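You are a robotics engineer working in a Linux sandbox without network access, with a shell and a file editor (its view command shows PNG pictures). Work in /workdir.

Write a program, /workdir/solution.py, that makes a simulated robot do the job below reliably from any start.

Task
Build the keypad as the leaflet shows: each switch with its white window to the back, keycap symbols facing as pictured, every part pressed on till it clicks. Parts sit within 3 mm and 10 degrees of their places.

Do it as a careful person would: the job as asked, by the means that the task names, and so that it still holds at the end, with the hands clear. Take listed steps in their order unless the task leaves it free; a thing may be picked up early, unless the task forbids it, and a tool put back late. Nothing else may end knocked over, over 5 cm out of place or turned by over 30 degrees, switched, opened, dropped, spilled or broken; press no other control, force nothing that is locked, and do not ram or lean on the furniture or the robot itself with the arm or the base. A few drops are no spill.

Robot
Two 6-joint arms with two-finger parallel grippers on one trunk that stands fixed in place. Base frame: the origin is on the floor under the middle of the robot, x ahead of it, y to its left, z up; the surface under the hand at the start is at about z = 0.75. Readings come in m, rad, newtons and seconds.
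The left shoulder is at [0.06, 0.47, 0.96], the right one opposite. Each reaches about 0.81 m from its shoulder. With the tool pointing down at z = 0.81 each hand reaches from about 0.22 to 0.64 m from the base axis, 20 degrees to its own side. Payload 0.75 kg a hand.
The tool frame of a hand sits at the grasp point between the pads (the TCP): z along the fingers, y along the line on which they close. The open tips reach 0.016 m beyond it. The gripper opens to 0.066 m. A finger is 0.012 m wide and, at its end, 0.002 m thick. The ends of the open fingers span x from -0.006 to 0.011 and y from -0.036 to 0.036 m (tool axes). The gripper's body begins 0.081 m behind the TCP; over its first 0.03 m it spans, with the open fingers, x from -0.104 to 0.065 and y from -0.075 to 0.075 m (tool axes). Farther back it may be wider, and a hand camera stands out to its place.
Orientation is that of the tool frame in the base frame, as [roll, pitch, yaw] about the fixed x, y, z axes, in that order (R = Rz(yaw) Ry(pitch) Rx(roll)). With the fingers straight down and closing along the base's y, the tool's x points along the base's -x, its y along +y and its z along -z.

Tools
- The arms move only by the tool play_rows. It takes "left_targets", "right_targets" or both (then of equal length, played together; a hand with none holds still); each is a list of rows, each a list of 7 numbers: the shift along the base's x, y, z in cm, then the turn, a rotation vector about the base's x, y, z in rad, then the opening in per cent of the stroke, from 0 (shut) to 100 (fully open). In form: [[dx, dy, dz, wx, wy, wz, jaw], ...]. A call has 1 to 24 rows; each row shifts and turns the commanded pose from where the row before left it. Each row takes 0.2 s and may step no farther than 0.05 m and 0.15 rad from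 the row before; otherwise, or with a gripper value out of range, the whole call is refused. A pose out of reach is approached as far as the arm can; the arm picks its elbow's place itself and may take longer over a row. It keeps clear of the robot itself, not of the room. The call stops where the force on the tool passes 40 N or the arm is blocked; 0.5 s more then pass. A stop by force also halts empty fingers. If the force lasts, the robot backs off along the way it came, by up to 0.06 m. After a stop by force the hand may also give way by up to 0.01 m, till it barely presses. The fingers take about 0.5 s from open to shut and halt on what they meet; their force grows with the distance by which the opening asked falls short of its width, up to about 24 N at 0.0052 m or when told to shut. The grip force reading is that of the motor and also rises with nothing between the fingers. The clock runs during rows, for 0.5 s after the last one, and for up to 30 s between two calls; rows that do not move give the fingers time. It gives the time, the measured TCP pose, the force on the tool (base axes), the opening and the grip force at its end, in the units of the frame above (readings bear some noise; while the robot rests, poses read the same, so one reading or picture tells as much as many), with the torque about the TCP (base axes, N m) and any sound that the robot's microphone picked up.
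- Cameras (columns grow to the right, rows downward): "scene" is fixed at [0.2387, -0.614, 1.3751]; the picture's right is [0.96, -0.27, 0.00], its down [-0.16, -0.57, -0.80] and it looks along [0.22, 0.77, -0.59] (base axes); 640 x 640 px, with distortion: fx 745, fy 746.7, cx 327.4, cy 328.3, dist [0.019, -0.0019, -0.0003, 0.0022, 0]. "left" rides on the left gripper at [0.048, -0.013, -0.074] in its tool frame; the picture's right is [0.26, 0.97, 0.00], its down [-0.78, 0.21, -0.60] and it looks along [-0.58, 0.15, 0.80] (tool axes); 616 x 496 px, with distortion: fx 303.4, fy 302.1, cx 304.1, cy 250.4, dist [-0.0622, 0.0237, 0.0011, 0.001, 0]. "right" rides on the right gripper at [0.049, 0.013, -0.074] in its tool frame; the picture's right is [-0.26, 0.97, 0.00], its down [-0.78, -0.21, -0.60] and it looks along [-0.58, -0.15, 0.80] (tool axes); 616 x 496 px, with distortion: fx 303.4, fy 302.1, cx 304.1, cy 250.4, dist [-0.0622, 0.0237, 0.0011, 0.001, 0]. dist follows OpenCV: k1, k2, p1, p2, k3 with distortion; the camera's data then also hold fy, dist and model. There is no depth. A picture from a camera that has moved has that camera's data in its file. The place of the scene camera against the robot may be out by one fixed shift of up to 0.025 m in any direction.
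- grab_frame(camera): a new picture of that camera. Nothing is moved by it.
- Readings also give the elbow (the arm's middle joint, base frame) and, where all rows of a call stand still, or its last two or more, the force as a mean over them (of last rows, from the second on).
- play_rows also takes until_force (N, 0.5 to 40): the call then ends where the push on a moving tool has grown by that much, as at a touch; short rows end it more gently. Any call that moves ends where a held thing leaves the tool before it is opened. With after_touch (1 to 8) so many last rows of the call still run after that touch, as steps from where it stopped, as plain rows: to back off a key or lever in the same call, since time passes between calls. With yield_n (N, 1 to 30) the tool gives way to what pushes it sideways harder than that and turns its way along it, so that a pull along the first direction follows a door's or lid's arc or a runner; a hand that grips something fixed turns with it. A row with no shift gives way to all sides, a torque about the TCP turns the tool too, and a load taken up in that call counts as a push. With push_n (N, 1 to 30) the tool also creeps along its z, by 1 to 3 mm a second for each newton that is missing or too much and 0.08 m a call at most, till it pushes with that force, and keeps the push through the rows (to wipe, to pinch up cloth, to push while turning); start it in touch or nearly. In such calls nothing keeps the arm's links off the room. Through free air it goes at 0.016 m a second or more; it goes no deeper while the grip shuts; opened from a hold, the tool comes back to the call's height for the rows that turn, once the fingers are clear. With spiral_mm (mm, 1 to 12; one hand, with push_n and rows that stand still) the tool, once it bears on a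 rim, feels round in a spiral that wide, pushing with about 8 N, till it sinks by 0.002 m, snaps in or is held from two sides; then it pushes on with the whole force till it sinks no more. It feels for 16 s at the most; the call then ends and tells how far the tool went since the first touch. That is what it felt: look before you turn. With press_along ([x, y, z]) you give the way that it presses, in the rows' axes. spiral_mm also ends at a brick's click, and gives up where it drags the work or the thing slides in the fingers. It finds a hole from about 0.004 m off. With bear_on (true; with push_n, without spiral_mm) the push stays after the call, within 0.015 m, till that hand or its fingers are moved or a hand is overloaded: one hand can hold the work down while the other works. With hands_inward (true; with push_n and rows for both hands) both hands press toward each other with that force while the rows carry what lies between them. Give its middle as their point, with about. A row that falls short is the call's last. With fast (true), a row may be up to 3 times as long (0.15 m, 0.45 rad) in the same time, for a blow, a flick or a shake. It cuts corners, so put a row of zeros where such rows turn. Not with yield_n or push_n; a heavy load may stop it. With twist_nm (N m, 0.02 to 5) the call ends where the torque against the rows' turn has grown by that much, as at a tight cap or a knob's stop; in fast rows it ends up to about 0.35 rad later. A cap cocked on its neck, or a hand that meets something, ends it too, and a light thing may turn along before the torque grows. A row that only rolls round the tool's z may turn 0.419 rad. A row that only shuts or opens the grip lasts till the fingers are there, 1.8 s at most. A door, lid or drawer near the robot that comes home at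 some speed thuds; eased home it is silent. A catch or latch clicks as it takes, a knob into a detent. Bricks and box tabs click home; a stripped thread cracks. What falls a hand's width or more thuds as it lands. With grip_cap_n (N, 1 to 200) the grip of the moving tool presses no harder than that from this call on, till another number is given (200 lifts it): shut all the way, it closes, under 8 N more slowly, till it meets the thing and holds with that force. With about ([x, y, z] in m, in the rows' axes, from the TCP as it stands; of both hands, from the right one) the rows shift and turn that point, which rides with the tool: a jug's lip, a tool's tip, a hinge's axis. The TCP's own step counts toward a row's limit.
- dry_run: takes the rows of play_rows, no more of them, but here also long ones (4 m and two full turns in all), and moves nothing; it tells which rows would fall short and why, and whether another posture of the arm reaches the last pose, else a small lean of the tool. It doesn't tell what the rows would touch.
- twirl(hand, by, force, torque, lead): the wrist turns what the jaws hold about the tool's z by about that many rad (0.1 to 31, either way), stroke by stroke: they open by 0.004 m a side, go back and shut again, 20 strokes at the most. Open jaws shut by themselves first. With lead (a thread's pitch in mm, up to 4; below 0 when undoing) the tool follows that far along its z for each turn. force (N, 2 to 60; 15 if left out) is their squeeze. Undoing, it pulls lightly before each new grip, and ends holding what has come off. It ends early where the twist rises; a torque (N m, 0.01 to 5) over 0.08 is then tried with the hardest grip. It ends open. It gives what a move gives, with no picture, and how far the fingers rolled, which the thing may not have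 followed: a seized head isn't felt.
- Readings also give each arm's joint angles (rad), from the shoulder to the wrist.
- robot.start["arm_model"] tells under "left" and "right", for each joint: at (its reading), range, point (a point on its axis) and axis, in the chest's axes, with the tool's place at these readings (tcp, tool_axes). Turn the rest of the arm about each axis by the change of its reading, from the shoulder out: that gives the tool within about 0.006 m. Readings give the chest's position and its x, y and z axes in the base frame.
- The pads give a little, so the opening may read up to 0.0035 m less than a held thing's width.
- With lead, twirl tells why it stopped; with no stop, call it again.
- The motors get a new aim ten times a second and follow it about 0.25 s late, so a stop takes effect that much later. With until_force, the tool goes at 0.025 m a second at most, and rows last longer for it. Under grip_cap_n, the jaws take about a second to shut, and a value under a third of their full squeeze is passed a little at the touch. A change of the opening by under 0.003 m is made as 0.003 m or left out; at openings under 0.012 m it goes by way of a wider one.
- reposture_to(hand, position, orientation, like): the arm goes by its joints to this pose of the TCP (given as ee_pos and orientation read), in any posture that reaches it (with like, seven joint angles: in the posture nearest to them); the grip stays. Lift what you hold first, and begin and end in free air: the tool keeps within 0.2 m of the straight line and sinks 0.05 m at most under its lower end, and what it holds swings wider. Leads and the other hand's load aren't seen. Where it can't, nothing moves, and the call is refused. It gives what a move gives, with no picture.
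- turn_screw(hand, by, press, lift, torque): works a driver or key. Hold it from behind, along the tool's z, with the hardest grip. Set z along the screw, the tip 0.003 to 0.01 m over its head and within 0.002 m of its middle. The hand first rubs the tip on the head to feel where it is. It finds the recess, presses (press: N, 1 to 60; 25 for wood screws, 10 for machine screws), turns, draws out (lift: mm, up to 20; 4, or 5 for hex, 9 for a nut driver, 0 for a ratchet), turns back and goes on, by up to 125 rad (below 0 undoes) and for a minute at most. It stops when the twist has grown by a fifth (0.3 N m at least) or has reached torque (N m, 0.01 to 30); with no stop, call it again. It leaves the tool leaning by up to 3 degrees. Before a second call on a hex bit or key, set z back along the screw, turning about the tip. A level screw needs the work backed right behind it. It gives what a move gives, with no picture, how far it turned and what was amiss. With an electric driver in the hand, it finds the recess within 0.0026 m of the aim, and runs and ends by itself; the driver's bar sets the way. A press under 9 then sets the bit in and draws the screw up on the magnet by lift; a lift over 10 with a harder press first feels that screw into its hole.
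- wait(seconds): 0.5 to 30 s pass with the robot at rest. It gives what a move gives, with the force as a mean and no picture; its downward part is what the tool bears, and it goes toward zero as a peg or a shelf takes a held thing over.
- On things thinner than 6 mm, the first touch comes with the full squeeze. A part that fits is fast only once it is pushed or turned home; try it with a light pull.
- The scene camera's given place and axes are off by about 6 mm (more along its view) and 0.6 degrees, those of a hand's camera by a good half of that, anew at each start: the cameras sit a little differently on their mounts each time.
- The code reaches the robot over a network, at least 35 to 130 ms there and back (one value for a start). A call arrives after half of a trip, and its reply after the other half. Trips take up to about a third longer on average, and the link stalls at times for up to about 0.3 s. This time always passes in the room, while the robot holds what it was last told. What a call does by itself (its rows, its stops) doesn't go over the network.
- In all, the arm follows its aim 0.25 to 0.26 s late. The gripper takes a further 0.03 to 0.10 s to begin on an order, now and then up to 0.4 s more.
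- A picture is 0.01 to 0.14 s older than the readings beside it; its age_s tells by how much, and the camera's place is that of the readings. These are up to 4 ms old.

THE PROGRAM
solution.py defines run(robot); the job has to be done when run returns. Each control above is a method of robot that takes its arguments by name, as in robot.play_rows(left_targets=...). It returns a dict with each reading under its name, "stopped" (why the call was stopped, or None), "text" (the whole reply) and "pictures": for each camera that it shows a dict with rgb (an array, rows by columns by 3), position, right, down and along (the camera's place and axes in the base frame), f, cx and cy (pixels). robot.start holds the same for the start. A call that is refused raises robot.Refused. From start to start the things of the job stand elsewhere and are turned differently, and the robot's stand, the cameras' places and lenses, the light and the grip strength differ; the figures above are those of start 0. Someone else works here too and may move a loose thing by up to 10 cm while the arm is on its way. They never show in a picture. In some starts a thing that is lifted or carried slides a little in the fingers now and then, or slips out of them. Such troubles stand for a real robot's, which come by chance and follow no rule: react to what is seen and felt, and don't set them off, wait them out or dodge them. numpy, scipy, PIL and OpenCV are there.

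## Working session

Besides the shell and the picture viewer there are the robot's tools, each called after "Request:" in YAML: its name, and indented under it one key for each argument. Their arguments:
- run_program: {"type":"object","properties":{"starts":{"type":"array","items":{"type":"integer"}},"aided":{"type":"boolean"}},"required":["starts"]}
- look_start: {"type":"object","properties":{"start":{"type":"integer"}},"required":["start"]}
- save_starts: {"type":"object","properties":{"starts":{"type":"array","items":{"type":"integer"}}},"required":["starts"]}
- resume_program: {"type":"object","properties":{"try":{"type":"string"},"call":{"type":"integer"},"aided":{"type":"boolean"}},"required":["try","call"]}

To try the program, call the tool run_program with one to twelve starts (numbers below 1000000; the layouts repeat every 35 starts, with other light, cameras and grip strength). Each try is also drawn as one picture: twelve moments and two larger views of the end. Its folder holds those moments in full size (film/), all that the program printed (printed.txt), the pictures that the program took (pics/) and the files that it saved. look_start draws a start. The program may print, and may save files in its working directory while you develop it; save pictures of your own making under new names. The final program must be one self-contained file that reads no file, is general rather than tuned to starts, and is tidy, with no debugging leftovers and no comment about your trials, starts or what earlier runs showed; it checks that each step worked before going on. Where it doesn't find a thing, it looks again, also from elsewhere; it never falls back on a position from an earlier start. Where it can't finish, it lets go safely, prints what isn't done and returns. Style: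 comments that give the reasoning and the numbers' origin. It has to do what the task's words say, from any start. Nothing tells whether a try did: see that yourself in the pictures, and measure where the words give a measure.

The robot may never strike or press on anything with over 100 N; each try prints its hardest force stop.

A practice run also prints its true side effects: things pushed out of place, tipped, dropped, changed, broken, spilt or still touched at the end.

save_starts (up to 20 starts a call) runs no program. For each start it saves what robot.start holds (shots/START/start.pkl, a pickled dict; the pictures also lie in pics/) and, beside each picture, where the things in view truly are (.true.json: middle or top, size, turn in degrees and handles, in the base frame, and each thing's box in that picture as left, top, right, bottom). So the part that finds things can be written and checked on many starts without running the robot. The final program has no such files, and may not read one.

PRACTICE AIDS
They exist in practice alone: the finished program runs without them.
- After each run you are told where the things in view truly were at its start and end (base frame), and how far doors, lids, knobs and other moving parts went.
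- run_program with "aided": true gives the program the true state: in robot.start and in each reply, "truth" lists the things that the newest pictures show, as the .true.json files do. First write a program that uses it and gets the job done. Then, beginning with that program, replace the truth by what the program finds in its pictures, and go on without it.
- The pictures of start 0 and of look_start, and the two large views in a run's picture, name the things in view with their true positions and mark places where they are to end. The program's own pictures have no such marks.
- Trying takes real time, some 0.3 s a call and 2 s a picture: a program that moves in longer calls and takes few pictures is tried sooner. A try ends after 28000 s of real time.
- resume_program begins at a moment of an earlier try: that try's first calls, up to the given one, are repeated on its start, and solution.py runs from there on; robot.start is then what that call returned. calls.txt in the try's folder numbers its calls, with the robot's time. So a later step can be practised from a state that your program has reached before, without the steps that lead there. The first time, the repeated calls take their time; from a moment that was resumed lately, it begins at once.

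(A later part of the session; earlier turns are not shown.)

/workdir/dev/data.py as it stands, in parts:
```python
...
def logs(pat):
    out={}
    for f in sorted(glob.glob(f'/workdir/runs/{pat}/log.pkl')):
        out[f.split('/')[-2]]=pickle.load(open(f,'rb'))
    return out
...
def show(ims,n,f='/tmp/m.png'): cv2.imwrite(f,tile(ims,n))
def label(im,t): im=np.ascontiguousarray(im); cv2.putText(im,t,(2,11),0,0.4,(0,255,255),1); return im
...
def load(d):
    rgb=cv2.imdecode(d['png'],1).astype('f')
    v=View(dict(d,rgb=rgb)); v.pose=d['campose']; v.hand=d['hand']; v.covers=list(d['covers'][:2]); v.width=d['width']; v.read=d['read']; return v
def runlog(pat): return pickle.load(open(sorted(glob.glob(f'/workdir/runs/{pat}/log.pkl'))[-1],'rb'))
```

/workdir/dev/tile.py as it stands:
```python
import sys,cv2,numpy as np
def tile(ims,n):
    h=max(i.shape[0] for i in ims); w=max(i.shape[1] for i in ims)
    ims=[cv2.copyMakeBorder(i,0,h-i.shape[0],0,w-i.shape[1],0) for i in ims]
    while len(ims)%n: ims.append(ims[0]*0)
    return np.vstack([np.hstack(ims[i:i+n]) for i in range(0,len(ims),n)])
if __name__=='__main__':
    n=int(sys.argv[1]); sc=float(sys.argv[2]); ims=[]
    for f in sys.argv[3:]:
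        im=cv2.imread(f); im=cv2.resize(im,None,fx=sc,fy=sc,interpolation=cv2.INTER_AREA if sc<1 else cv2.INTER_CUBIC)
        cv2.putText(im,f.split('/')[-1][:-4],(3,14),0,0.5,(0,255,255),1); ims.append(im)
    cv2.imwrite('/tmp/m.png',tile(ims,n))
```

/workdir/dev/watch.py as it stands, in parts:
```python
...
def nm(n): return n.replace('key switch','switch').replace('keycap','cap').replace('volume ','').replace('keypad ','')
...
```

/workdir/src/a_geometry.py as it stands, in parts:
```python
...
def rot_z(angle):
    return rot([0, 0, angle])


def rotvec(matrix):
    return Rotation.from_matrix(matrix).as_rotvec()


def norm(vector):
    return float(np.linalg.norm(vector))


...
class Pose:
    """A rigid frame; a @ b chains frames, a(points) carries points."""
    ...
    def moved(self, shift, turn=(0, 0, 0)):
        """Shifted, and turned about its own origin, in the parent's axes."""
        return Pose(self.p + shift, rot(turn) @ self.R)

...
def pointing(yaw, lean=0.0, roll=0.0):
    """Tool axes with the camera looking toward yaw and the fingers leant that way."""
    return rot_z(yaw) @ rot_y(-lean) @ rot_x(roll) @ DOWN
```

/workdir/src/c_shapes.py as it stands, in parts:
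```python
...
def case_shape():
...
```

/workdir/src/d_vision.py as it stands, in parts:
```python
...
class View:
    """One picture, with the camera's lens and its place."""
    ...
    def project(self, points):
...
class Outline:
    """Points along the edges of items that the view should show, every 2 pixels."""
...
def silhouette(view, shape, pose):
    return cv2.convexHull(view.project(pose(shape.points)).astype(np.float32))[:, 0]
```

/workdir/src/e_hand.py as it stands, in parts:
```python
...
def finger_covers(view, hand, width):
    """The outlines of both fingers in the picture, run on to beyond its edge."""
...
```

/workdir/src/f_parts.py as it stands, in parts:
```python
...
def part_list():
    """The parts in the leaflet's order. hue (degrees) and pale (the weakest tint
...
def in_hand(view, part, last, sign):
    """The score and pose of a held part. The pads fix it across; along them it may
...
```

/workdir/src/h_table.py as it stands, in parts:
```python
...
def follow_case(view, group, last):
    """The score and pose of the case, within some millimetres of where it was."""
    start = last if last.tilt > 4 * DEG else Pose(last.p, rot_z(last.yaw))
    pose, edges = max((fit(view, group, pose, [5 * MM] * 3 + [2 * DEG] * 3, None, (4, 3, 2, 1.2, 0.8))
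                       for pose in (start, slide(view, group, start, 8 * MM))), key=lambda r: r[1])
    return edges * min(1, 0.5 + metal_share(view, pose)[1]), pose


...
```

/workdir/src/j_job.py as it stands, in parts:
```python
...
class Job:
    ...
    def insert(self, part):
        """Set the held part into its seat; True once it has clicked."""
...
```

Request:
run_program:
  starts: [443]
  aided: true

```text
start 443: the program ran to its end; ended at 421 s after 251 calls; force stops 0; side effects: none; picture: runs/024_start443/film.png
truly, at the start (base frame, m): keypad case middle [0.439, 0.067, 0.767], turned 149.0 degrees; blue key switch middle [0.293, 0.303, 0.759], turned -11.0 degrees; orange key switch middle [0.492, 0.164, 0.759], turned -137.0 degrees; purple key switch middle [0.445, 0.338, 0.759], turned -66.0 degrees; yellow keycap middle [0.403, 0.229, 0.764], turned -99.0 degrees; green keycap middle [0.263, 0.266, 0.755], turned 164.0 degrees; red keycap middle [0.317, 0.073, 0.755], turned -141.0 degrees; volume knob middle [0.284, 0.163, 0.758], turned -63.0 degrees; keycap rack middle [0.399, -0.07, 0.755], turned -90.0 degrees; fuse middle [0.407, -0.253, 0.77], turned -90.0 degrees; preamp valve middle [0.477, -0.253, 0.789], turned -90.0 degrees; switch rack middle [0.399, 0.25, 0.755], turned -90.0 degrees; fuse cap middle [0.407, -0.305, 0.78], turned -90.0 degrees; leaflet middle [0.633, 0.05, 0.883], turned -89.0 degrees; power valve middle [0.549, -0.253, 0.8], turned -90.0 degrees; preamp valve middle [0.477, -0.305, 0.789], turned -90.0 degrees
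truly, at the end (base frame, m): keypad case middle [0.387, 0.379, 0.767], turned -116.0 degrees; blue key switch middle [0.404, 0.414, 0.773], turned -116.0 degrees; orange key switch middle [0.363, 0.165, 0.757], turned 60.0 degrees; purple key switch middle [0.445, 0.338, 0.759], turned -66.0 degrees; yellow keycap middle [0.403, 0.229, 0.764], turned -99.0 degrees; green keycap middle [0.263, 0.266, 0.755], turned 164.0 degrees; red keycap middle [0.317, 0.073, 0.755], turned -141.0 degrees; volume knob middle [0.284, 0.163, 0.758], turned -63.0 degrees; pilot lamp lens middle [0.407, -0.357, 0.778], turned -90.0 degrees; amplifier chassis middle [0.467, -0.59, 0.815], turned -90.0 degrees; preamp valve middle [0.477, -0.357, 0.789], turned -90.0 degrees; fuse cap middle [0.407, -0.305, 0.78], turned -90.0 degrees; preamp valve middle [0.477, -0.305, 0.789], turned -90.0 degrees; pedalboard middle [0.47, 0.72, 0.797], turned -90.0 degrees; power valve middle [0.549, -0.357, 0.8], turned -90.0 degrees; fuse middle [0.407, -0.253, 0.77], turned -90.0 degrees
Setback: the orange switch is no longer there
Setback: the orange switch lies otherwise than it seemed
Setback: the orange switch lies otherwise than it seemed
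Setback: the orange switch lies otherwise than it seemed
Setback: the orange switch lies otherwise than it seemed
Setback: the orange switch lies otherwise than it seemed
Not done: orange switch, purple switch, yellow cap, green cap, red cap, knob
```

```bash
cd /workdir && cut -c1-190 runs/024_start443/out.txt | head -90
```

```text
14s v3 calibrated left 0.99 [102.2  97.8  99.2] [0.4 0.5 0.5 0.5] 1
29s v7 calibrated right 0.98 [ 98.2  98.9 104.2] [0.4 0.6 0.5 0.4] 1
29s v7 survey leaflet 0.536 blueS:4 orangeS:10 purpleS:5 yellowC:5 greenC:5 redC:11,14 knob:143,8,479 case:7,220
36s v8 spot case 0.77 [440.5  63.1 774. ] y150 T1 ERR [ 1.5 -3.9  2. ] y1 T0
36s v8 level right [ 1.1 -0.9  0. ] -1.73
49s v9 spot case 0.74 [438.8  70.4 771.9] y148 T2 ERR [-0.2  3.4 -0.1] y-1 T0
49s v9 level left [-0.7 -2.1  0. ] 0.15
49s v9 survey leaflet 0.538 blueS:5 orangeS:9 purpleS:8 yellowC:7 greenC:4 redC:5,395 knob:6,136,400 case:1,216
49s v9 builder [  2.  120.3]
56s v10 spot case 0.73 [440.3  66.4 772.2] y148 T0 ERR [ 1.3 -0.6  0.2] y-1 T0
56s v10 ferry case 1.0 left y-32/l-0 -> [390. 380. 750.] y60/l-0
59s v11 track case 0.71 [440.8  68.8 771.6] y148 T1 ERR [ 1.8  1.8 -0.4] y-1 T0
60s v12 track case 0.7 [440.4  69.  771.5] y148 T1 ERR [ 1.4  2.  -0.5] y-1 T0
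64s v12 gripped case 53.9 [ 0.5 -0.1 -0.2]
71s v12 set down case [-0.5 -0.6 -0.4] [-1.3  0.   3.4] 0.94
77s v13 spot case 0.72 [391.6 376.6 771.3] y-120 T2 ERR [ 2.6 -0.4 -0.7] y-1 T0
77s v13 level left [ 0.5 -1.2  0. ] 0.37
80s v14 spot blue switch 1.7 [295.1 307.4 758.3] y-12 T1 ERR [ 2.1  4.4 -0.7] y-1 T0
84s v15 track blue switch 1.72 [294.4 305.6 759.5] y-12 T0 ERR [1.4 2.6 0.5] y-1 T0
85s v16 track blue switch 1.66 [294.4 305.6 759.6] y-12 T1 ERR [1.4 2.6 0.6] y-1 T0
89s v16 gripped blue switch 14.4 [-0.  -0.1  0.2]
94s v17 in hand blue switch 1.4 [-0.4  0.1 -1.8] [ 2.3 -1.4]
94s v17 track case 0.74 [387.2 378.5 772.3] y-120 T0 ERR [-1.8  1.5  0.3] y-1 T0
94s v17 gauge [-1.4 -1.  47.6] [-1.9 -0.3  0.3] TRUE [-2.2 -1.7 48. ] y1 T2 F [-7.1  0.3  0.3]
98s v18 in hand blue switch 1.41 [-0.4  0.1 -1.6] [ 2.7 -1.3]
98s v18 track case 0.66 [387.1 378.6 772.2] y-120 T0 ERR [-1.9  1.6  0.2] y-1 T0
98s v18 gauge [-0.6 -0.9  8.2] [-1.6 -0.2 -1.1] TRUE [-1.3 -1.2  9. ] y0 T1 F [ 0.3  0.4 -0.4]
103s v19 in hand blue switch 1.34 [-0.   0.1 -1.3] [4.4 2.6]
103s v19 track case 0.66 [386.9 378.6 772.4] y-120 T0 ERR [-2.1  1.6  0.4] y-1 T0
103s v19 gauge [-1.3 -1.8  7.9] [-3.2  3.6 -0.1] TRUE [-1.7 -2.6  9. ] y1 T1 F [-0.4 -0.3 -0.6]
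105s v20 in hand blue switch 1.49 [-0.5  0.1 -1.6] [ 4.  -1.3]
105s v20 track case 0.57 [387.5 378.7 773.2] y-120 T1 ERR [-1.5  1.7  1.2] y-1 T0
105s v20 gauge [ 1.1 -1.7  9.5] [ 1.2 -2.7 -0.8] TRUE [-0.8 -2.1 10. ] y1 T4 F [ 3.7 -0.6 -2.7]
110s v21 in hand blue switch 1.46 [-0.3 -0.  -1.9] [ 4.9 -1. ]
110s v21 track case 0.54 [387.4 379.2 772.8] y-120 T1 ERR [-1.6  2.2  0.8] y-1 T0
110s v21 gauge [ 0.6 -0.2  9.7] [-0.3 -0.1 -0.3] TRUE [-0.9  0.1 10. ] y1 T2 F [ 1.  -0.4 -1.2]
111s v22 in hand blue switch 1.48 [-0.3 -0.  -1.9] [ 4.6 -1.6]
111s v22 track case 0.57 [387.5 379.4 772.9] y-120 T1 ERR [-1.5  2.4  0.9] y-1 T0
111s v22 gauge [-1.7  1.7  5.9] [ 0.3 -0.2 -0.7] TRUE [-2.7  1.4  6. ] y1 T2 F [-2.5  1.1  7.9]
116s v23 in hand blue switch 1.49 [-0.2 -0.1 -2. ] [ 4.9 -1.5]
116s v23 track case 0.56 [387.2 379.7 772.7] y-120 T1 ERR [-1.8  2.7  0.7] y-1 T0
116s v23 gauge [-2.4  2.8  5.8] [ 0.2 -0.3 -0.4] TRUE [-3.7  3.1  6. ] y1 T3 F [-4.   1.   6.5]
123s v24 in hand blue switch 1.5 [-0.2 -0.1 -2.2] [ 5.2 -1.5]
123s v24 track case 0.53 [387.5 379.3 773.1] y-120 T1 ERR [-1.5  2.3  1.1] y-1 T0
123s v24 gauge [-0.5 -1.8  9.9] [-0.9 -0.9  0.3] TRUE [-2.2 -1.7 10. ] y2 T2 F [-3.4  1.  -0.6]
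127s v25 in hand blue switch 1.48 [-0.2 -0.1 -2. ] [ 5.2 -1.2]
127s v25 track case 0.52 [387.3 379.3 773.1] y-120 T1 ERR [-1.7  2.3  1.1] y-1 T0
127s v25 gauge [-0.3 -0.3  9.6] [-0.7 -0.4 -0.1] TRUE [-1.8 -0.4 10. ] y1 T2 F [ 5.8 -2.1 -2. ]
129s v26 in hand blue switch 1.48 [-0.3 -0.1 -2.1] [ 5.3 -1.4]
129s v26 track case 0.59 [387.6 379.2 773.1] y-120 T1 ERR [-1.4  2.2  1.1] y-1 T0
129s v26 gauge [-0.8 -0.6  5.8] [-0.5 -0.4 -0.3] TRUE [-2.6 -0.8  6. ] y1 T2 F [-3.3  0.2 13.6]
134s v27 in hand blue switch 1.46 [-0.3 -0.1 -2.1] [ 5.5 -1.2]
134s v27 track case 0.58 [387.6 379.4 773. ] y-120 T1 ERR [-1.4  2.4  1. ] y-1 T0
134s v27 gauge [-1.6  0.4  5.7] [-0.3 -0.5 -0.1] TRUE [-3.1  0.   6. ] y1 T2 F [-3.9 -0.7 10.1]
140s v28 in hand blue switch 1.55 [-0.4 -0.  -1.8] [ 6.  -1.3]
140s v28 track case 0.55 [387.6 379.2 772.8] y-120 T1 ERR [-1.4  2.2  0.8] y-1 T0
140s v28 gauge [-1.  -0.2 10.6] [-0.  -0.6 -0.5] TRUE [-2.6 -0.8 11. ] y1 T3 F [ 1.2 -0.2  0.8]
145s v29 in hand blue switch 1.55 [-0.4 -0.  -1.8] [ 6.2 -1.4]
145s v29 track case 0.57 [387.2 379.2 772.9] y-120 T1 ERR [-1.8  2.2  0.9] y-1 T0
145s v29 gauge [-0.7 -0.4  9.5] [ 0.1 -0.8  0. ] TRUE [-2.6 -0.8 10. ] y2 T3 F [ 3.6 -1.4 -1.7]
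149s v30 in hand blue switch 1.47 [-0.2 -0.1 -2. ] [ 6.1 -0.6]
149s v30 track case 0.57 [387.3 379.1 773. ] y-120 T1 ERR [-1.7  2.1  1. ] y-1 T0
149s v30 gauge [-1.3 -1.6  9.7] [-0.3  0.  -0.6] TRUE [-2.2 -1.7 10. ] y1 T3 F [ 0.  -0.1  0.6]
153s v31 in hand blue switch 1.47 [-0.2 -0.1 -2.1] [ 6.3 -1.3]
153s v31 track case 0.57 [387.3 379.  773.2] y-120 T1 ERR [-1.7  2.   1.2] y-1 T0
153s v31 gauge [-0.  -1.5  9.2] [ 0.1 -1.  -0.6] TRUE [-1.3 -1.2 10. ] y2 T3 F [ 3.1 -0.7 -0.8]
155s v32 in hand blue switch 1.38 [-0.9 -0.  -1.5] [ 6.7 -3.3]
155s v32 track case 0.6 [387.1 379.6 773. ] y-120 T1 ERR [-1.9  1.6  1. ] y-2 T0
155s v32 gauge [ 1.6 -0.4  2.5] [-0.3 -3.3 -0.6] TRUE [0.5 0.4 4. ] y1 T4 F [-6.1  0.   8.9]
160s v33 in hand blue switch 1.34 [-1.3  0.1 -0.9] [ 6.8 -3.6]
160s v33 track case 0.61 [387.2 379.6 773. ] y-120 T1 ERR [-1.8  1.6  1. ] y-2 T0
160s v33 gauge [ 2.  -0.1  1.7] [-0.5 -3.7 -0.6] TRUE [0.5 0.4 3. ] y1 T4 F [-5.9  0.1 10.5]
171s v33 press 14 [-5.7  2.4 24.4] [408.  412.4 778.6] ['heard: snap']
173s v33 SEATED blue switch TRUE [0.5 0.4 3. ] y1 T4
175s v34 spot case 0.69 [385.7 380.4 772.3] y-117 T0 ERR [-1.3  1.4  0.3] y-1 T0
179s v35 spot orange switch 1.87 [492.3 167.3 760.4] y-139 T0 ERR [0.3 3.3 1.4] y-2 T0
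179s v35 ferry orange switch 0.7 left y131/l-15 -> [380. 160. 750.] y-30/l-15
190s v36 track orange switch 1.59 [492.6 168.5 759.2] y-139 T0 ERR [0.6 4.5 0.2] y-2 T0
191s v37 track orange switch 1.61 [492.6 168.9 759. ] y-139 T0 ERR [ 0.6  4.9 -0. ] y-2 T0
195s v37 gripped orange switch 14.3 [ 0.6  1.3 -0.6]
205s v37 set down orange switch [ 1.4 -0.2  0.6] [ 7.  -4.5  9.5] 0.66
211s v38 spot orange switch 0.0 none
236s v46 survey leaflet 0.540 orangeS:3 purpleS:3 yellowC:1 greenC:4 redC:6 knob:2,470,243 case:5,136,527
244s v47 spot orange switch 0.96 [361.8 164.1 760.8] y-175 T110 ERR [-1.2 -0.9  3.8] y125 T106
244s v47 ferry orange switch 11.3 left y155/l-35 -> [360. 490. 750.] y-90/l50
261s v48 track orange switch 0.58 [370.  171.4 762.2] y-171 T106 ERR [7.  6.4 5.2] y129 T106
261s v48 SETBACK the orange switch is no longer there
276s v49 spot case 0.76 [387.2 382.9 772. ] y-117 T1 ERR [0.2 3.9 0. ] y-1 T0
280s v50 spot orange switch 2.41 [364.9 170.1 757.7] y52 T101 ERR [1.9 5.1 0.7] y-8 T106
280s v50 ferry orange switch 7.3 left y161/l-35 -> [340. 490. 750.] y-90/l50
```

```bash
cd /workdir && cat > dev/ov.py <<'E'
"""ov.py RUN cols zoom v1 v2 ...: overlays of the fits noted in those views."""
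import sys; sys.path.insert(0,'/workdir/dev')
from data import *
from j_job import *
L=runlog(sys.argv[1]); cols=int(sys.argv[2]); half=int(sys.argv[3]); P={p.name:p for p in part_list()}; C=case_shape(); ims=[]
for i in map(int,sys.argv[4:]):
    d=L[i]; v=load(d); N=[n for n in d['notes'] if n[3] is not None]
    items=[(C if n[1]=='case' else P[n[1]].shape,n[3]) for n in N][::-1]
    cov=[v.covers[1 if d['side']=='left' else 0]] if d['held'] else v.covers
    if not N or half==0:
        im=(255*np.clip(v.rgb[:,:,::-1]/np.percentile(v.rgb,99.5),0,1)**.7).astype('uint8').copy()
        if N:
            for u in v.project(Outline(v,items,cov).points): cv2.circle(im,(int(u[0]),int(u[1])),0,(255,255,0),-1)
    else:
        zoom=max(1,int(220/half)); o=v.project(N[0][3].p).astype(int)-half
        M=np.array([[zoom,0,(0.5-o[0])*zoom-.5],[0,zoom,(0.5-o[1])*zoom-.5]],float)
        im=cv2.warpAffine(v.rgb[:,:,::-1].astype('f'),M,(2*half*zoom,)*2,flags=cv2.INTER_CUBIC)
        im=(255*np.clip(im/max(np.percentile(im,99.7),1),0,1)**.7).astype('uint8')
        for u in (v.project(Outline(v,items,cov).points)-o+.5)*zoom-.5: cv2.circle(im,(int(u[0]*16),int(u[1]*16)),10,(255,255,0),-1,cv2.LINE_AA,4)
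    ims.append(label(im,f"v{i} "+' '.join(f"{n[1][:6]} {n[2]:.2f}" for n in d['notes'])))
show(ims,cols)
E
python dev/ov.py 024_* 4 70 17 19 25 26 32 47 48 50; grep -n -B8 -A8 "v37 set down" runs/024_start443/trace.txt | cut -c1-200
```

```text
194-   # l 2 [ 0.2 -1.7 -2.6] -> [493.5 169.7 756.2] F [-8.1  5.9  2.6] w 30.0 aim-q [  5.9 -12.1 -12.6   1.1   0.5  -3.3]  
195-   # l 2 [0. 0. 0.] -> [494.1 168.4 756. ] F [-6.1  5.7  3.7] w 14.3 aim-q [  1.  -12.9 -11.2   9.2   5.6  -4. ]  
196-195s v37 gripped orange switch 14.3 [ 0.6  1.3 -0.6]
197-   # l 2 [ 3.2  0.1 39. ] -> [493.4 169.2 781.4] F [ 0.3  2.  -4.8] w 14.3 aim-q [ -0.7 -38.9  -9.9   3.7   2.5   0.3]  
198-   # l 26 [-109.5  -13.9   -4.3] -> [379.  159.9 817.7] F [-7.5  7.6  1.3] w 14.3 aim-q [  1.9  22.8  29.2  -4.6 -76.6  -6.4]  
199-   # l 26 [-109.5  -13.9   -4.3] -> [380.5 159.4 794.4] F [-0.5  0.6  2.4] w 14.3 aim-q [  1.9 -18.8  21.6  -2.3 -26.1  -1.6]  
200-   # l 4 [ -1.7   0.2 -29.3] -> [380.2 159.9 765.7] F [ 1.4 -0.7  3.7] w 14.3 aim-q [  4.4 -16.7  12.4  -2.7 -15.1  -4.9]  
201-   # l 4 [ -1.3   0.9 -12. ] -> [380.2 160.4 756.8] F [ 7.  -4.5  9.5] w 14.3 aim-q [ 5.4 -8.7  2.3 -3.1 -6.8  4. ]  
202:205s v37 set down orange switch [ 1.4 -0.2  0.6] [ 7.  -4.5  9.5] 0.66
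203-   # l 2 [0. 0. 0.] -> [379.1 160.9 757.3] F [-4.7  2.8  1.7] w 23.2 aim-q [  4.3  -9.7   4.7  -2.4 -15.5   3.6]  
204-   # l 6 [ 7.  -3.4 55.1] -> [379.3 160.8 794.1] F [-0.1  0.3 -5.6] w 23.2 aim-q [ -1.5 -38.9 -15.   -0.5   1.5   8. ]  
205-   # l 6 [-14.6   7.7  14.8] -> [373.  164.4 811.8] F [ 9.1 -6.3 -3.1] w 66.0 aim-q [  2.5 -25.2  -8.3  -2.   11.3   5. ]  
206-211s v38 spot orange switch 0.0 none
207-   # l 9 [ -9.   84.3 155.1] -> [359.3 245.1 970.3] F [ 0.  -0.7 -2.8] w 66.0 aim-q [ -8.9 -16.6 -12.8   4.6  -3.2   2. ]  
208-   # l 7 [75.   2.9  2.6] -> [443.7 243.4 973. ] F [ 9.2 -5.8  1. ] w 66.0 aim-q [  1.  -23.3   6.8  -9.3  -8.    5.3]  
209-   # l 10 [ -21.5 -188.1   -0.9] -> [421.4  58.6 972.9] F [-8.1 12.1 -3.3] w 66.0 aim-q [  3.5  -4.3 -24.9  -5.1   5.2   2. ]  
210-   # l 7 [-72.  -14.2  -4.2] -> [346.1  46.9 969.8] F [-11.2  14.4  -5.8] w 66.0 aim-q [  4.7 -20.5  -6.9   5.7   4.8   4.3]  
```

View /tmp/m.png

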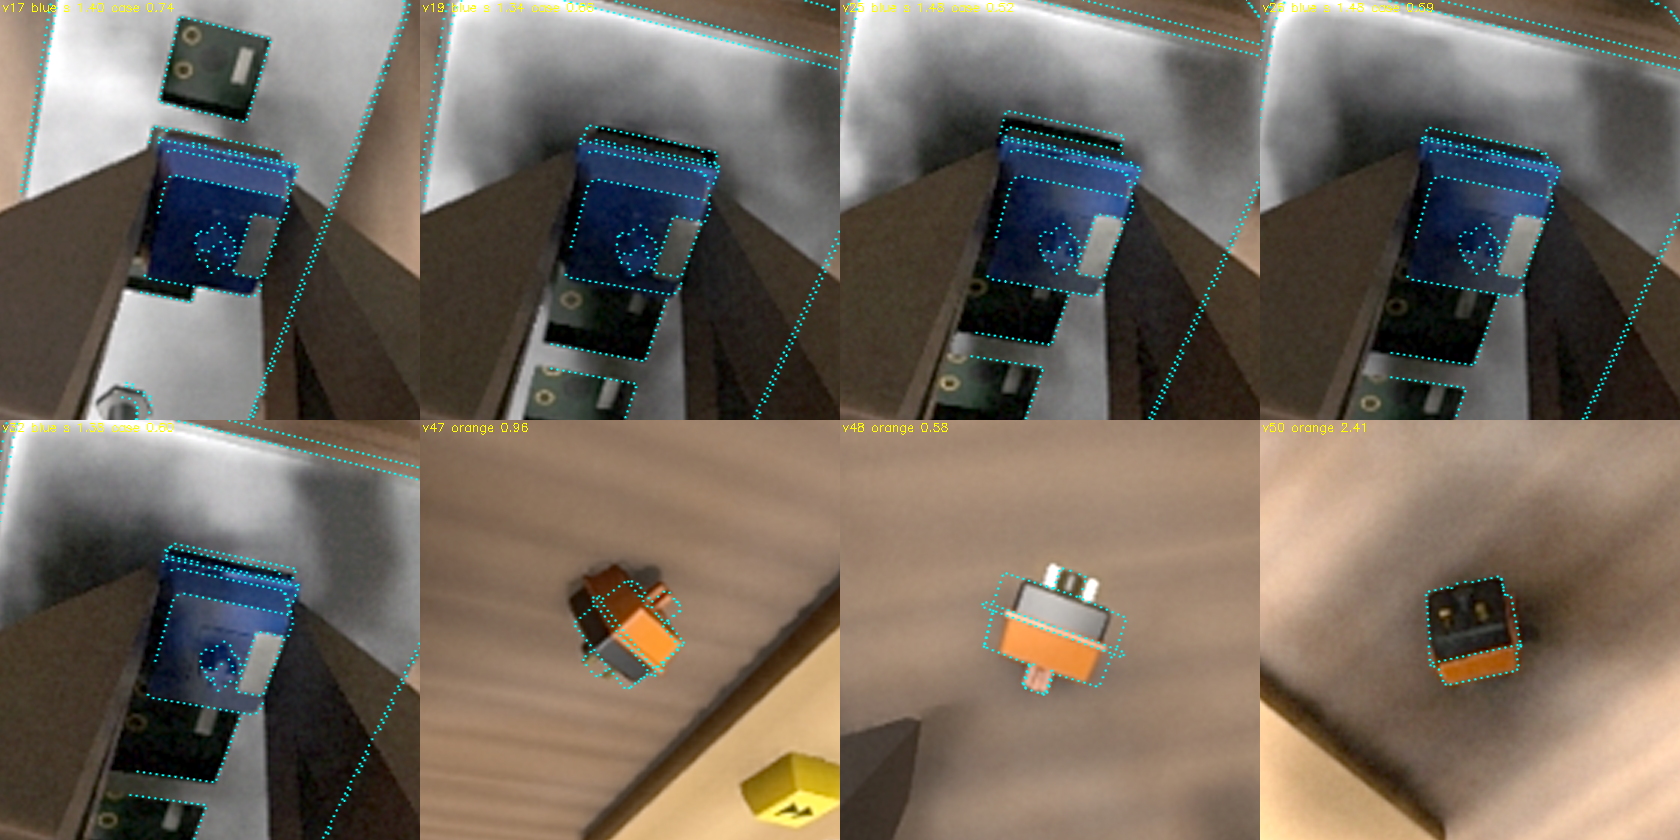

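```bash
cd /workdir && cat > dev/bias.py <<'E'
import sys; sys.path.insert(0,'/workdir/dev')
from data import *
from j_job import *
from watch import nm
import os
def samples():
    if os.path.exists('/tmp/bias.pkl'): return pickle.load(open('/tmp/bias.pkl','rb'))
    P=part_list(); S=[]
    for k,l in {**logs('019_*'),**logs('02[012]_*')}.items():
        T={}; cur=None; done=[]
        for d in l:
            T.update({nm(x['name']):x for x in d['truth']})
            if d['tag'] in [p.name for p in P]: cur=next(p for p in P if p.name==d['tag'])
            if d['tag']=='down':
                c=Pose(T['case']['centre'],rot_z(T['case']['yaw']*DEG)).moved([0,0,.005])
                rel=lambda p:(c.inv()(np.array(T[p.name]['centre']))-p.seat.p)*1000
                r=rel(cur)
                if norm(r[:2])<1.5 and r[2]<1.6 and d['width']>.01:
                    S.append((k,cur.name,[p.name for p in P[:P.index(cur)] if p.name in T and norm(rel(p))<3],d,c,r[2]))
    pickle.dump(S,open('/tmp/bias.pkl','wb')); return S
if __name__=='__main__':
  P={p.name:p for p in part_list()}; C=case_shape(); R={}
  for k,name,seated,d,c,z in samples():
    v=View(dict(d,rgb=d['rgb'].astype('f'))); v.pose=d['campose']; v.hand=d['hand']; v.covers=finger_covers(v,v.hand,d['width']); p=P[name]
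    G=[(C,Pose())]+[(P[n].shape,P[n].seat) for n in seated]
    flip=0 if (v.hand.R[:,0]@c.R[:,0])<0 else np.pi
    dz={'switch':2 if d['width']>.0138 else -1,'cap':3,'knob':2}[p.kind]
    last=Pose([0,0,-dz*MM],pointing(flip).T)
    for i in range(2):
        sc,pose=in_hand(v,p,last,1); last=v.hand.inv()@pose
    v.covers.append(silhouette(v,p.shape,pose))
    c0=Pose(pose.p-c.R@(p.seat.p+z*MM*UP),c.R)
    cs,case=follow_case(v,G,c0)
    off=(case.inv()(pose.p)-p.seat.p)*1000*[-np.cos(flip),np.cos(flip),1]
    R.setdefault(p.kind,[]).append(off-[0,0,z])
    print(k[-3:],name[:8],'f',int(flip),round(d['width']*1000,1),round(sc,2),round(cs,2),'off',off,'truez',round(z,1),'in hand',last.p*1000,rotvec(case.R.T@pose.R)/DEG)
  for k,v in R.items(): print(k,np.median(v,0),np.std(v,0))
E
python dev/bias.py
```

```text
198 blue swi f 3 14.5 1.11 0.69 off [ 0.4 -0.3  1.5] truez 1.2 in hand [ 1.3 -0.  -2. ] [ 0.6 -3.1  0.6]
198 yellow c f 3 17.0 0.71 0.6 off [0.4 0.2 0.2] truez 1.0 in hand [ 0.7 -0.  -2.5] [ 1.9 -0.4 -0.8]
163 blue swi f 3 12.5 1.56 0.78 off [0.4 0.2 0.9] truez 0.2 in hand [0.8 0.1 1.1] [1.1 1.3 2.2]
163 yellow c f 3 16.7 1.52 0.65 off [0.8 0.2 0.5] truez 0.0 in hand [-0.4 -0.  -2.4] [ 0.4 -1.1 -0.2]
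338 orange s f 0 12.4 0.87 0.6 off [ 0.2 -0.2  0.2] truez 0.2 in hand [-0.3 -0.   1.6] [ 0.4 -1.5 -1.6]
338 purple s f 0 12.7 1.38 0.54 off [ 0.5 -0.5  0.8] truez 0.2 in hand [-0.5 -0.2 -0. ] [ 1.4 -0.3 -0.1]
373 orange s f 3 13.0 1.0 0.72 off [ 0.2 -0.1  1.4] truez 1.2 in hand [ 0.3 -0.2  0.4] [-0.5 -0.2  0.1]
373 yellow c f 3 17.0 1.61 0.61 off [ 0.6 -0.1  0.7] truez 0.0 in hand [-1.8  0.1 -4.1] [-1.2 -1.1 -0.4]
373 green ca f 3 16.8 1.53 0.66 off [ 0.7 -0.2  0.3] truez 0.0 in hand [ 1.8 -0.  -2.4] [0.1 2.7 1.2]
373 red cap f 3 17.0 1.68 0.67 off [ 0.7 -0.5  1.5] truez 0.0 in hand [ 0.7  0.1 -4.3] [-1.4  1.5  1. ]
switch [ 0.4 -0.2  0.3] [0.1 0.2 0.2]
cap [ 0.7 -0.1  0.5] [0.1 0.3 0.7]
```

```bash
cd /workdir && sed -n '/v17 gauge/,/v33 SEATED/p' runs/024_start443/trace.txt | grep -v -e "in hand" -e "track case" | cut -c1-150 | sed -e 's/w 14.[0-9]//' | head -64
```

```text
94s v17 gauge [-1.4 -1.  47.6] [-1.9 -0.3  0.3] TRUE [-2.2 -1.7 48. ] y1 T2 F [-7.1  0.3  0.3]
   # l 4 [ -3.4  -0.8 -33.4] -> [410.4 410.5 787.8] F [ 0.5 -1.   3.5]  aim-q [  0.9 -19.9   9.7  -2.3  -0.3   3.2]  
   # l 3 [-1.6  1.3 -6.8] -> [405.4 412.7 778.7] F [-1.6  0.1  2.8]  aim-q [  0.  -14.2 -11.3   4.3   7.8   2.6]  
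   # l 1 [ 2.4 -1.1  2.4] -> [408.3 411.4 778.6] F [ 3.  -1.3  0.5]  aim-q [  0.2 -20.8  -7.3   0.4   8.6   1.1]  
   # l 1 [-1.6  0.4  0.1] -> [406.4 412.2 778.5] F [ 0.3  0.4 -0.4]  aim-q [  0.6 -20.3  -9.1   1.2   5.    1.3]  
98s v18 gauge [-0.6 -0.9  8.2] [-1.6 -0.2 -1.1] TRUE [-1.3 -1.2  9. ] y0 T1 F [ 0.3  0.4 -0.4]
   # l 1 [ 0.3 -0.2  0.2] -> [406.9 410.8 778.5] F [ 4.1 -1.2 -0.5]  aim-q [ -2.3 -23.8  -3.3  -0.7  -2.3   3.4]  
   # l 1 [-0.8  0.9 -0.2] -> [406.9 412.  778.7] F [ 3.1 -1.1 -2. ]  aim-q [  0.2 -18.8  -9.3  -0.6   8.    0.2]  
   # l 1 [-0.3 -0.2  0.2] -> [405.8 411.4 778.5] F [ 1.8 -0.8 -0.7]  aim-q [  0.6 -21.3  -7.1  -5.6   0.9   3.4]  
   # l 1 [ 0.7  0.4 -0.2] -> [404.9 412.4 778.7] F [-0.2 -0.4 -2. ]  aim-q [ -1.  -18.7  -9.    3.   -4.4  -6.8]  
   # l 1 [ 0.6 -0.4  0.1] -> [406.1 412.9 778.6] F [ 5.  -1.7 -2. ]  aim-q [  0.1 -20.6  -7.3   6.6  -1.6 -10.2]  
   # l 1 [-0.  -0.5  0.1] -> [405.7 412.9 778.7] F [-0.4 -0.3 -0.6]  aim-q [  1.  -19.7  -8.4   4.6  -1.8   0.4]  
103s v19 gauge [-1.3 -1.8  7.9] [-3.2  3.6 -0.1] TRUE [-1.7 -2.6  9. ] y1 T1 F [-0.4 -0.3 -0.6]
   # l 1 [-0.6  1.9  4. ] -> [406.  411.9 780.2] F [ 6.7 -2.1 -4.5]  aim-q [ -2.8 -28.5  -5.2   2.3   4.2   3.6]  
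   # l 1 [-0.2 -1.5 -2.4] -> [405.6 411.3 780.2] F [ 3.7 -0.6 -2.7]  aim-q [  1.  -18.9  -9.7  -2.9   4.1   9.6]  
105s v20 gauge [ 1.1 -1.7  9.5] [ 1.2 -2.7 -0.8] TRUE [-0.8 -2.1 10. ] y1 T4 F [ 3.7 -0.6 -2.7]
   # l 1 [ 1.2 -1.3 -2. ] -> [406.1 412.5 779.9] F [-1.9  1.   0.9]  aim-q [  8.2  -9.5 -18.5 -12.    9.8   9.7]  
   # l 1 [0.7 1.3 1.9] -> [407.  412.8 780. ] F [ 5.4 -0.8 -3. ]  aim-q [ -1.1 -18.9  -8.1   8.9   0.3 -11.7]  
   # l 1 [-0.3 -0.5  0.2] -> [406.8 412.7 780. ] F [ 2.  -1.  -2.2]  aim-q [  0.6 -20.5  -6.7   4.1  -1.4  -6.4]  
   # l 1 [ 0.2 -0.3 -0. ] -> [406.6 412.8 780. ] F [-0.8 -0.2 -1.5]  aim-q [  0.2 -19.2  -8.8   5.6   0.2  -7.8]  
   # l 1 [ 0.3 -0.3 -0. ] -> [406.5 411.1 779.9] F [-1.6 -0.3 -2.3]  aim-q [ -0.2 -20.5  -6.8  -6.4  -3.    9.9]  
   # l 1 [0.4 0.8 0.1] -> [407.2 411.3 780.2] F [ 1.  -0.4 -1.2]  aim-q [  0.4 -19.3  -8.1  -7.8   1.6  12.1]  
110s v21 gauge [ 0.6 -0.2  9.7] [-0.3 -0.1 -0.3] TRUE [-0.9  0.1 10. ] y1 T2 F [ 1.  -0.4 -1.2]
   # l 5 [ -1.6   0.9 -11.8] -> [409.8 412.3 775.9] F [-2.5  1.1  7.9]  aim-q [ -2.4  -0.9  -3.5  10.3  -3.3 -11.3]  
111s v22 gauge [-1.7  1.7  5.9] [ 0.3 -0.2 -0.7] TRUE [-2.7  1.4  6. ] y1 T2 F [-2.5  1.1  7.9]
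   # l 22 [ 0. -0.  0.] -> [411.3 412.5 776. ] F [-4.   1.   6.5]  aim-q [ -1.   -2.2  -1.5   9.5   0.  -11.2]  
116s v23 gauge [-2.4  2.8  5.8] [ 0.2 -0.3 -0.4] TRUE [-3.7  3.1  6. ] y1 T3 F [-4.   1.   6.5]
   # l 3 [ 1.8 -0.  18.8] -> [409.2 412.6 784.2] F [ 6.4 -0.4 -6. ]  aim-q [ -2.2 -31.3  -2.9   8.5   6.6  -3.9]  
   # l 2 [ -3.7   0.3 -10.3] -> [405.9 413.2 780.9] F [-3.8  0.8  1.9]  aim-q [ 0.3 -8.9 -8.1  2.9 -2.2 -4.6]  
   # l 1 [ 2.4 -0.5  3.4] -> [405.8 413.2 781. ] F [-4.1  0.5  1.4]  aim-q [  0.2 -19.9  -6.2   3.6  -7.2  -7. ]  
   # l 1 [-0.6 -0.1 -3.7] -> [408.1 412.4 781.2] F [-2.5 -0.6  2.8]  aim-q [-1.6 -8.4 -7.7  4.   4.5 -7.9]  
   # l 1 [-1.2  0.4 -0.5] -> [407.4 413.  780.2] F [-1.7  1.4  1.8]  aim-q [  0.8 -10.9  -8.4   0.1   6.9   3.3]  
   # l 1 [ 1.1 -0.5  3.3] -> [405.9 412.9 780.1] F [-0.5  0.   0.1]  aim-q [  0.  -20.6  -7.9   1.6  -0.6   3.4]  
   # l 1 [ 0.9 -0.1 -0.3] -> [406.3 412.9 780.2] F [-3.4  1.  -0.6]  aim-q [  0.5 -19.2  -7.9  -0.2  -2.2   2.3]  
123s v24 gauge [-0.5 -1.8  9.9] [-0.9 -0.9  0.3] TRUE [-2.2 -1.7 10. ] y2 T2 F [-3.4  1.  -0.6]
   # l 1 [ 0.3 -0.5  0.1] -> [408.8 411.5 780.2] F [ 3.1 -1.4 -0.7]  aim-q [ -2.4 -22.7  -2.3   3.6   1.  -13.4]  
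   # l 1 [-1.1  0.6  0.7] -> [408.  411.5 779.9] F [ 6.2 -1.9 -2.7]  aim-q [ -0.1 -20.8 -11.4  -6.2  14.7   4.2]  
   # l 1 [-1.1  0.5 -0.4] -> [406.1 412.2 779.6] F [ 3.2 -0.7 -2. ]  aim-q [  0.2 -21.8  -7.9  -3.3  -0.1   3.9]  
   # l 1 [ 0.8  0.  -0.6] -> [405.7 411.8 779.6] F [ 0.  -1.8 -0.2]  aim-q [ -0.5 -18.8  -9.2  -4.   -3.5   1. ]  
   # l 1 [ 0.6  0.2 -0. ] -> [407.5 412.  779.7] F [ 3.8 -0.9 -1.1]  aim-q [  1.2 -19.5  -7.4  -5.5   1.6   5.9]  
   # l 1 [-0.7  0.2  0.4] -> [407.6 412.  779.7] F [ 5.8 -2.1 -2. ]  aim-q [  0.  -20.7  -7.6  -2.3   5.8   2.6]  
127s v25 gauge [-0.3 -0.3  9.6] [-0.7 -0.4 -0.1] TRUE [-1.8 -0.4 10. ] y1 T2 F [ 5.8 -2.1 -2. ]
   # l 5 [ -1.4   0.1 -11.4] -> [407.8 412.8 775.8] F [-3.3  0.2 13.6]  aim-q [ -2.4  -0.8  -4.4  13.6 -11.  -11.7]  
129s v26 gauge [-0.8 -0.6  5.8] [-0.5 -0.4 -0.3] TRUE [-2.6 -0.8  6. ] y1 T2 F [-3.3  0.2 13.6]
   # l 22 [ 0. -0.  0.] -> [409.  412.9 775.8] F [-3.9 -0.7 10.1]  aim-q [ 1.8 -1.2 -4.3  4.1 -5.6 -2.1]  
134s v27 gauge [-1.6  0.4  5.7] [-0.3 -0.5 -0.1] TRUE [-3.1  0.   6. ] y1 T2 F [-3.9 -0.7 10.1]
   # l 3 [ 2.3 -0.  18.8] -> [407.1 413.2 784.9] F [ 7.7 -2.5 -4.4]  aim-q [  0.9 -25.  -10.8   3.8   5.    2.5]  
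   # l 2 [ -2.    0.  -10.5] -> [407.4 413.  781.4] F [ 1.4 -0.8  3.3]  aim-q [  1.8  -6.  -11.6   0.2   4.4   3.7]  
   # l 1 [-0.1 -0.2 -0.5] -> [407.3 413.  781.3] F [ 0.5 -1.5  3.8]  aim-q [-0.5 -8.6 -6.9  7.4 -3.6 -6.8]  
   # l 1 [-0.  -0.4 -0.5] -> [407.4 412.9 780.7] F [ 1.1 -0.1  3.1]  aim-q [ -1.   -8.7 -10.2   7.5   3.6  -7. ]  
   # l 1 [ 1.  -0.5  3.3] -> [405.6 412.7 780.5] F [ 0.8 -1.2  0.7]  aim-q [  1.3 -20.3  -7.8  -1.7  -5.7   2. ]  
   # l 1 [ 1.2 -0.1 -0.5] -> [405.8 412.6 780.5] F [-1.3 -0.3  0.3]  aim-q [  0.3 -19.   -7.    0.2  -8.2  -1.2]  
   # l 1 [ 1.1 -0.1  0.1] -> [408.  412.7 780.8] F [ 1.2 -0.2  0.8]  aim-q [  0.1 -17.  -10.    1.9   6.4  -3.8]  
140s v28 gauge [-1.  -0.2 10.6] [-0.  -0.6 -0.5] TRUE [-2.6 -0.8 11. ] y1 T3 F [ 1.2 -0.2  0.8]
   # l 1 [-0.9 -0.2  0.6] -> [408.6 410.7 780.2] F [ 2.3 -1.5 -0.8]  aim-q [ -2.4 -22.4  -8.5  -5.3  13.5   5.3]  
   # l 1 [-0.9  1.   0.5] -> [406.  411.5 780. ] F [ 1.3  0.3 -1.4]  aim-q [ -0.8 -23.7  -7.   -6.3  -2.7   2.4]  
   # l 1 [ 0.8  0.4 -1.1] -> [407.6 413.5 780. ] F [ 2.2 -0.6  0.1]  aim-q [  1.5 -19.5  -8.    4.3   1.8   1.7]  
   # l 1 [-0.7 -0.7  0.1] -> [406.6 413.  780.1] F [-1.  -0.9  0.5]  aim-q [ -0.9 -19.   -8.6   8.2   0.8  -8.3]  
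   # l 1 [ 0.7 -0.5 -0.1] -> [407.7 411.  780. ] F [ 3.4 -0.7  1.3]  aim-q [ -0.5 -20.2  -7.1  -8.4   2.6   9.1]  
   # l 1 [-0.4  1.1  0.7] -> [407.8 412.6 780.2] F [ 3.6 -1.4 -1.7]  aim-q [  1.2 -20.4  -9.2  -2.9   8.1   3.2]  
145s v29 gauge [-0.7 -0.4  9.5] [ 0.1 -0.8  0. ] TRUE [-2.6 -0.8 10. ] y2 T3 F [ 3.6 -1.4 -1.7]
   # l 1 [-0.6 -0.1 -0.7] -> [407.8 412.6 780.2] F [ 2.6 -1.3 -0.3]  aim-q [ -2.1 -21.6  -3.4   9.2  -1.5 -14.1]  
   # l 1 [-0.6 -0.2  0.5] -> [406.5 411.8 780.1] F [ 3.5 -1.1 -1.7]  aim-q [  0.  -21.3  -7.6  -4.6   1.7   0.6]  
   # l 1 [ 0.6  0.5 -0.3] -> [406.6 411.7 780.1] F [-0.4 -1.1  0.3]  aim-q [ -0.2 -20.2  -7.9  -6.5  -0.8   6.5]  
```

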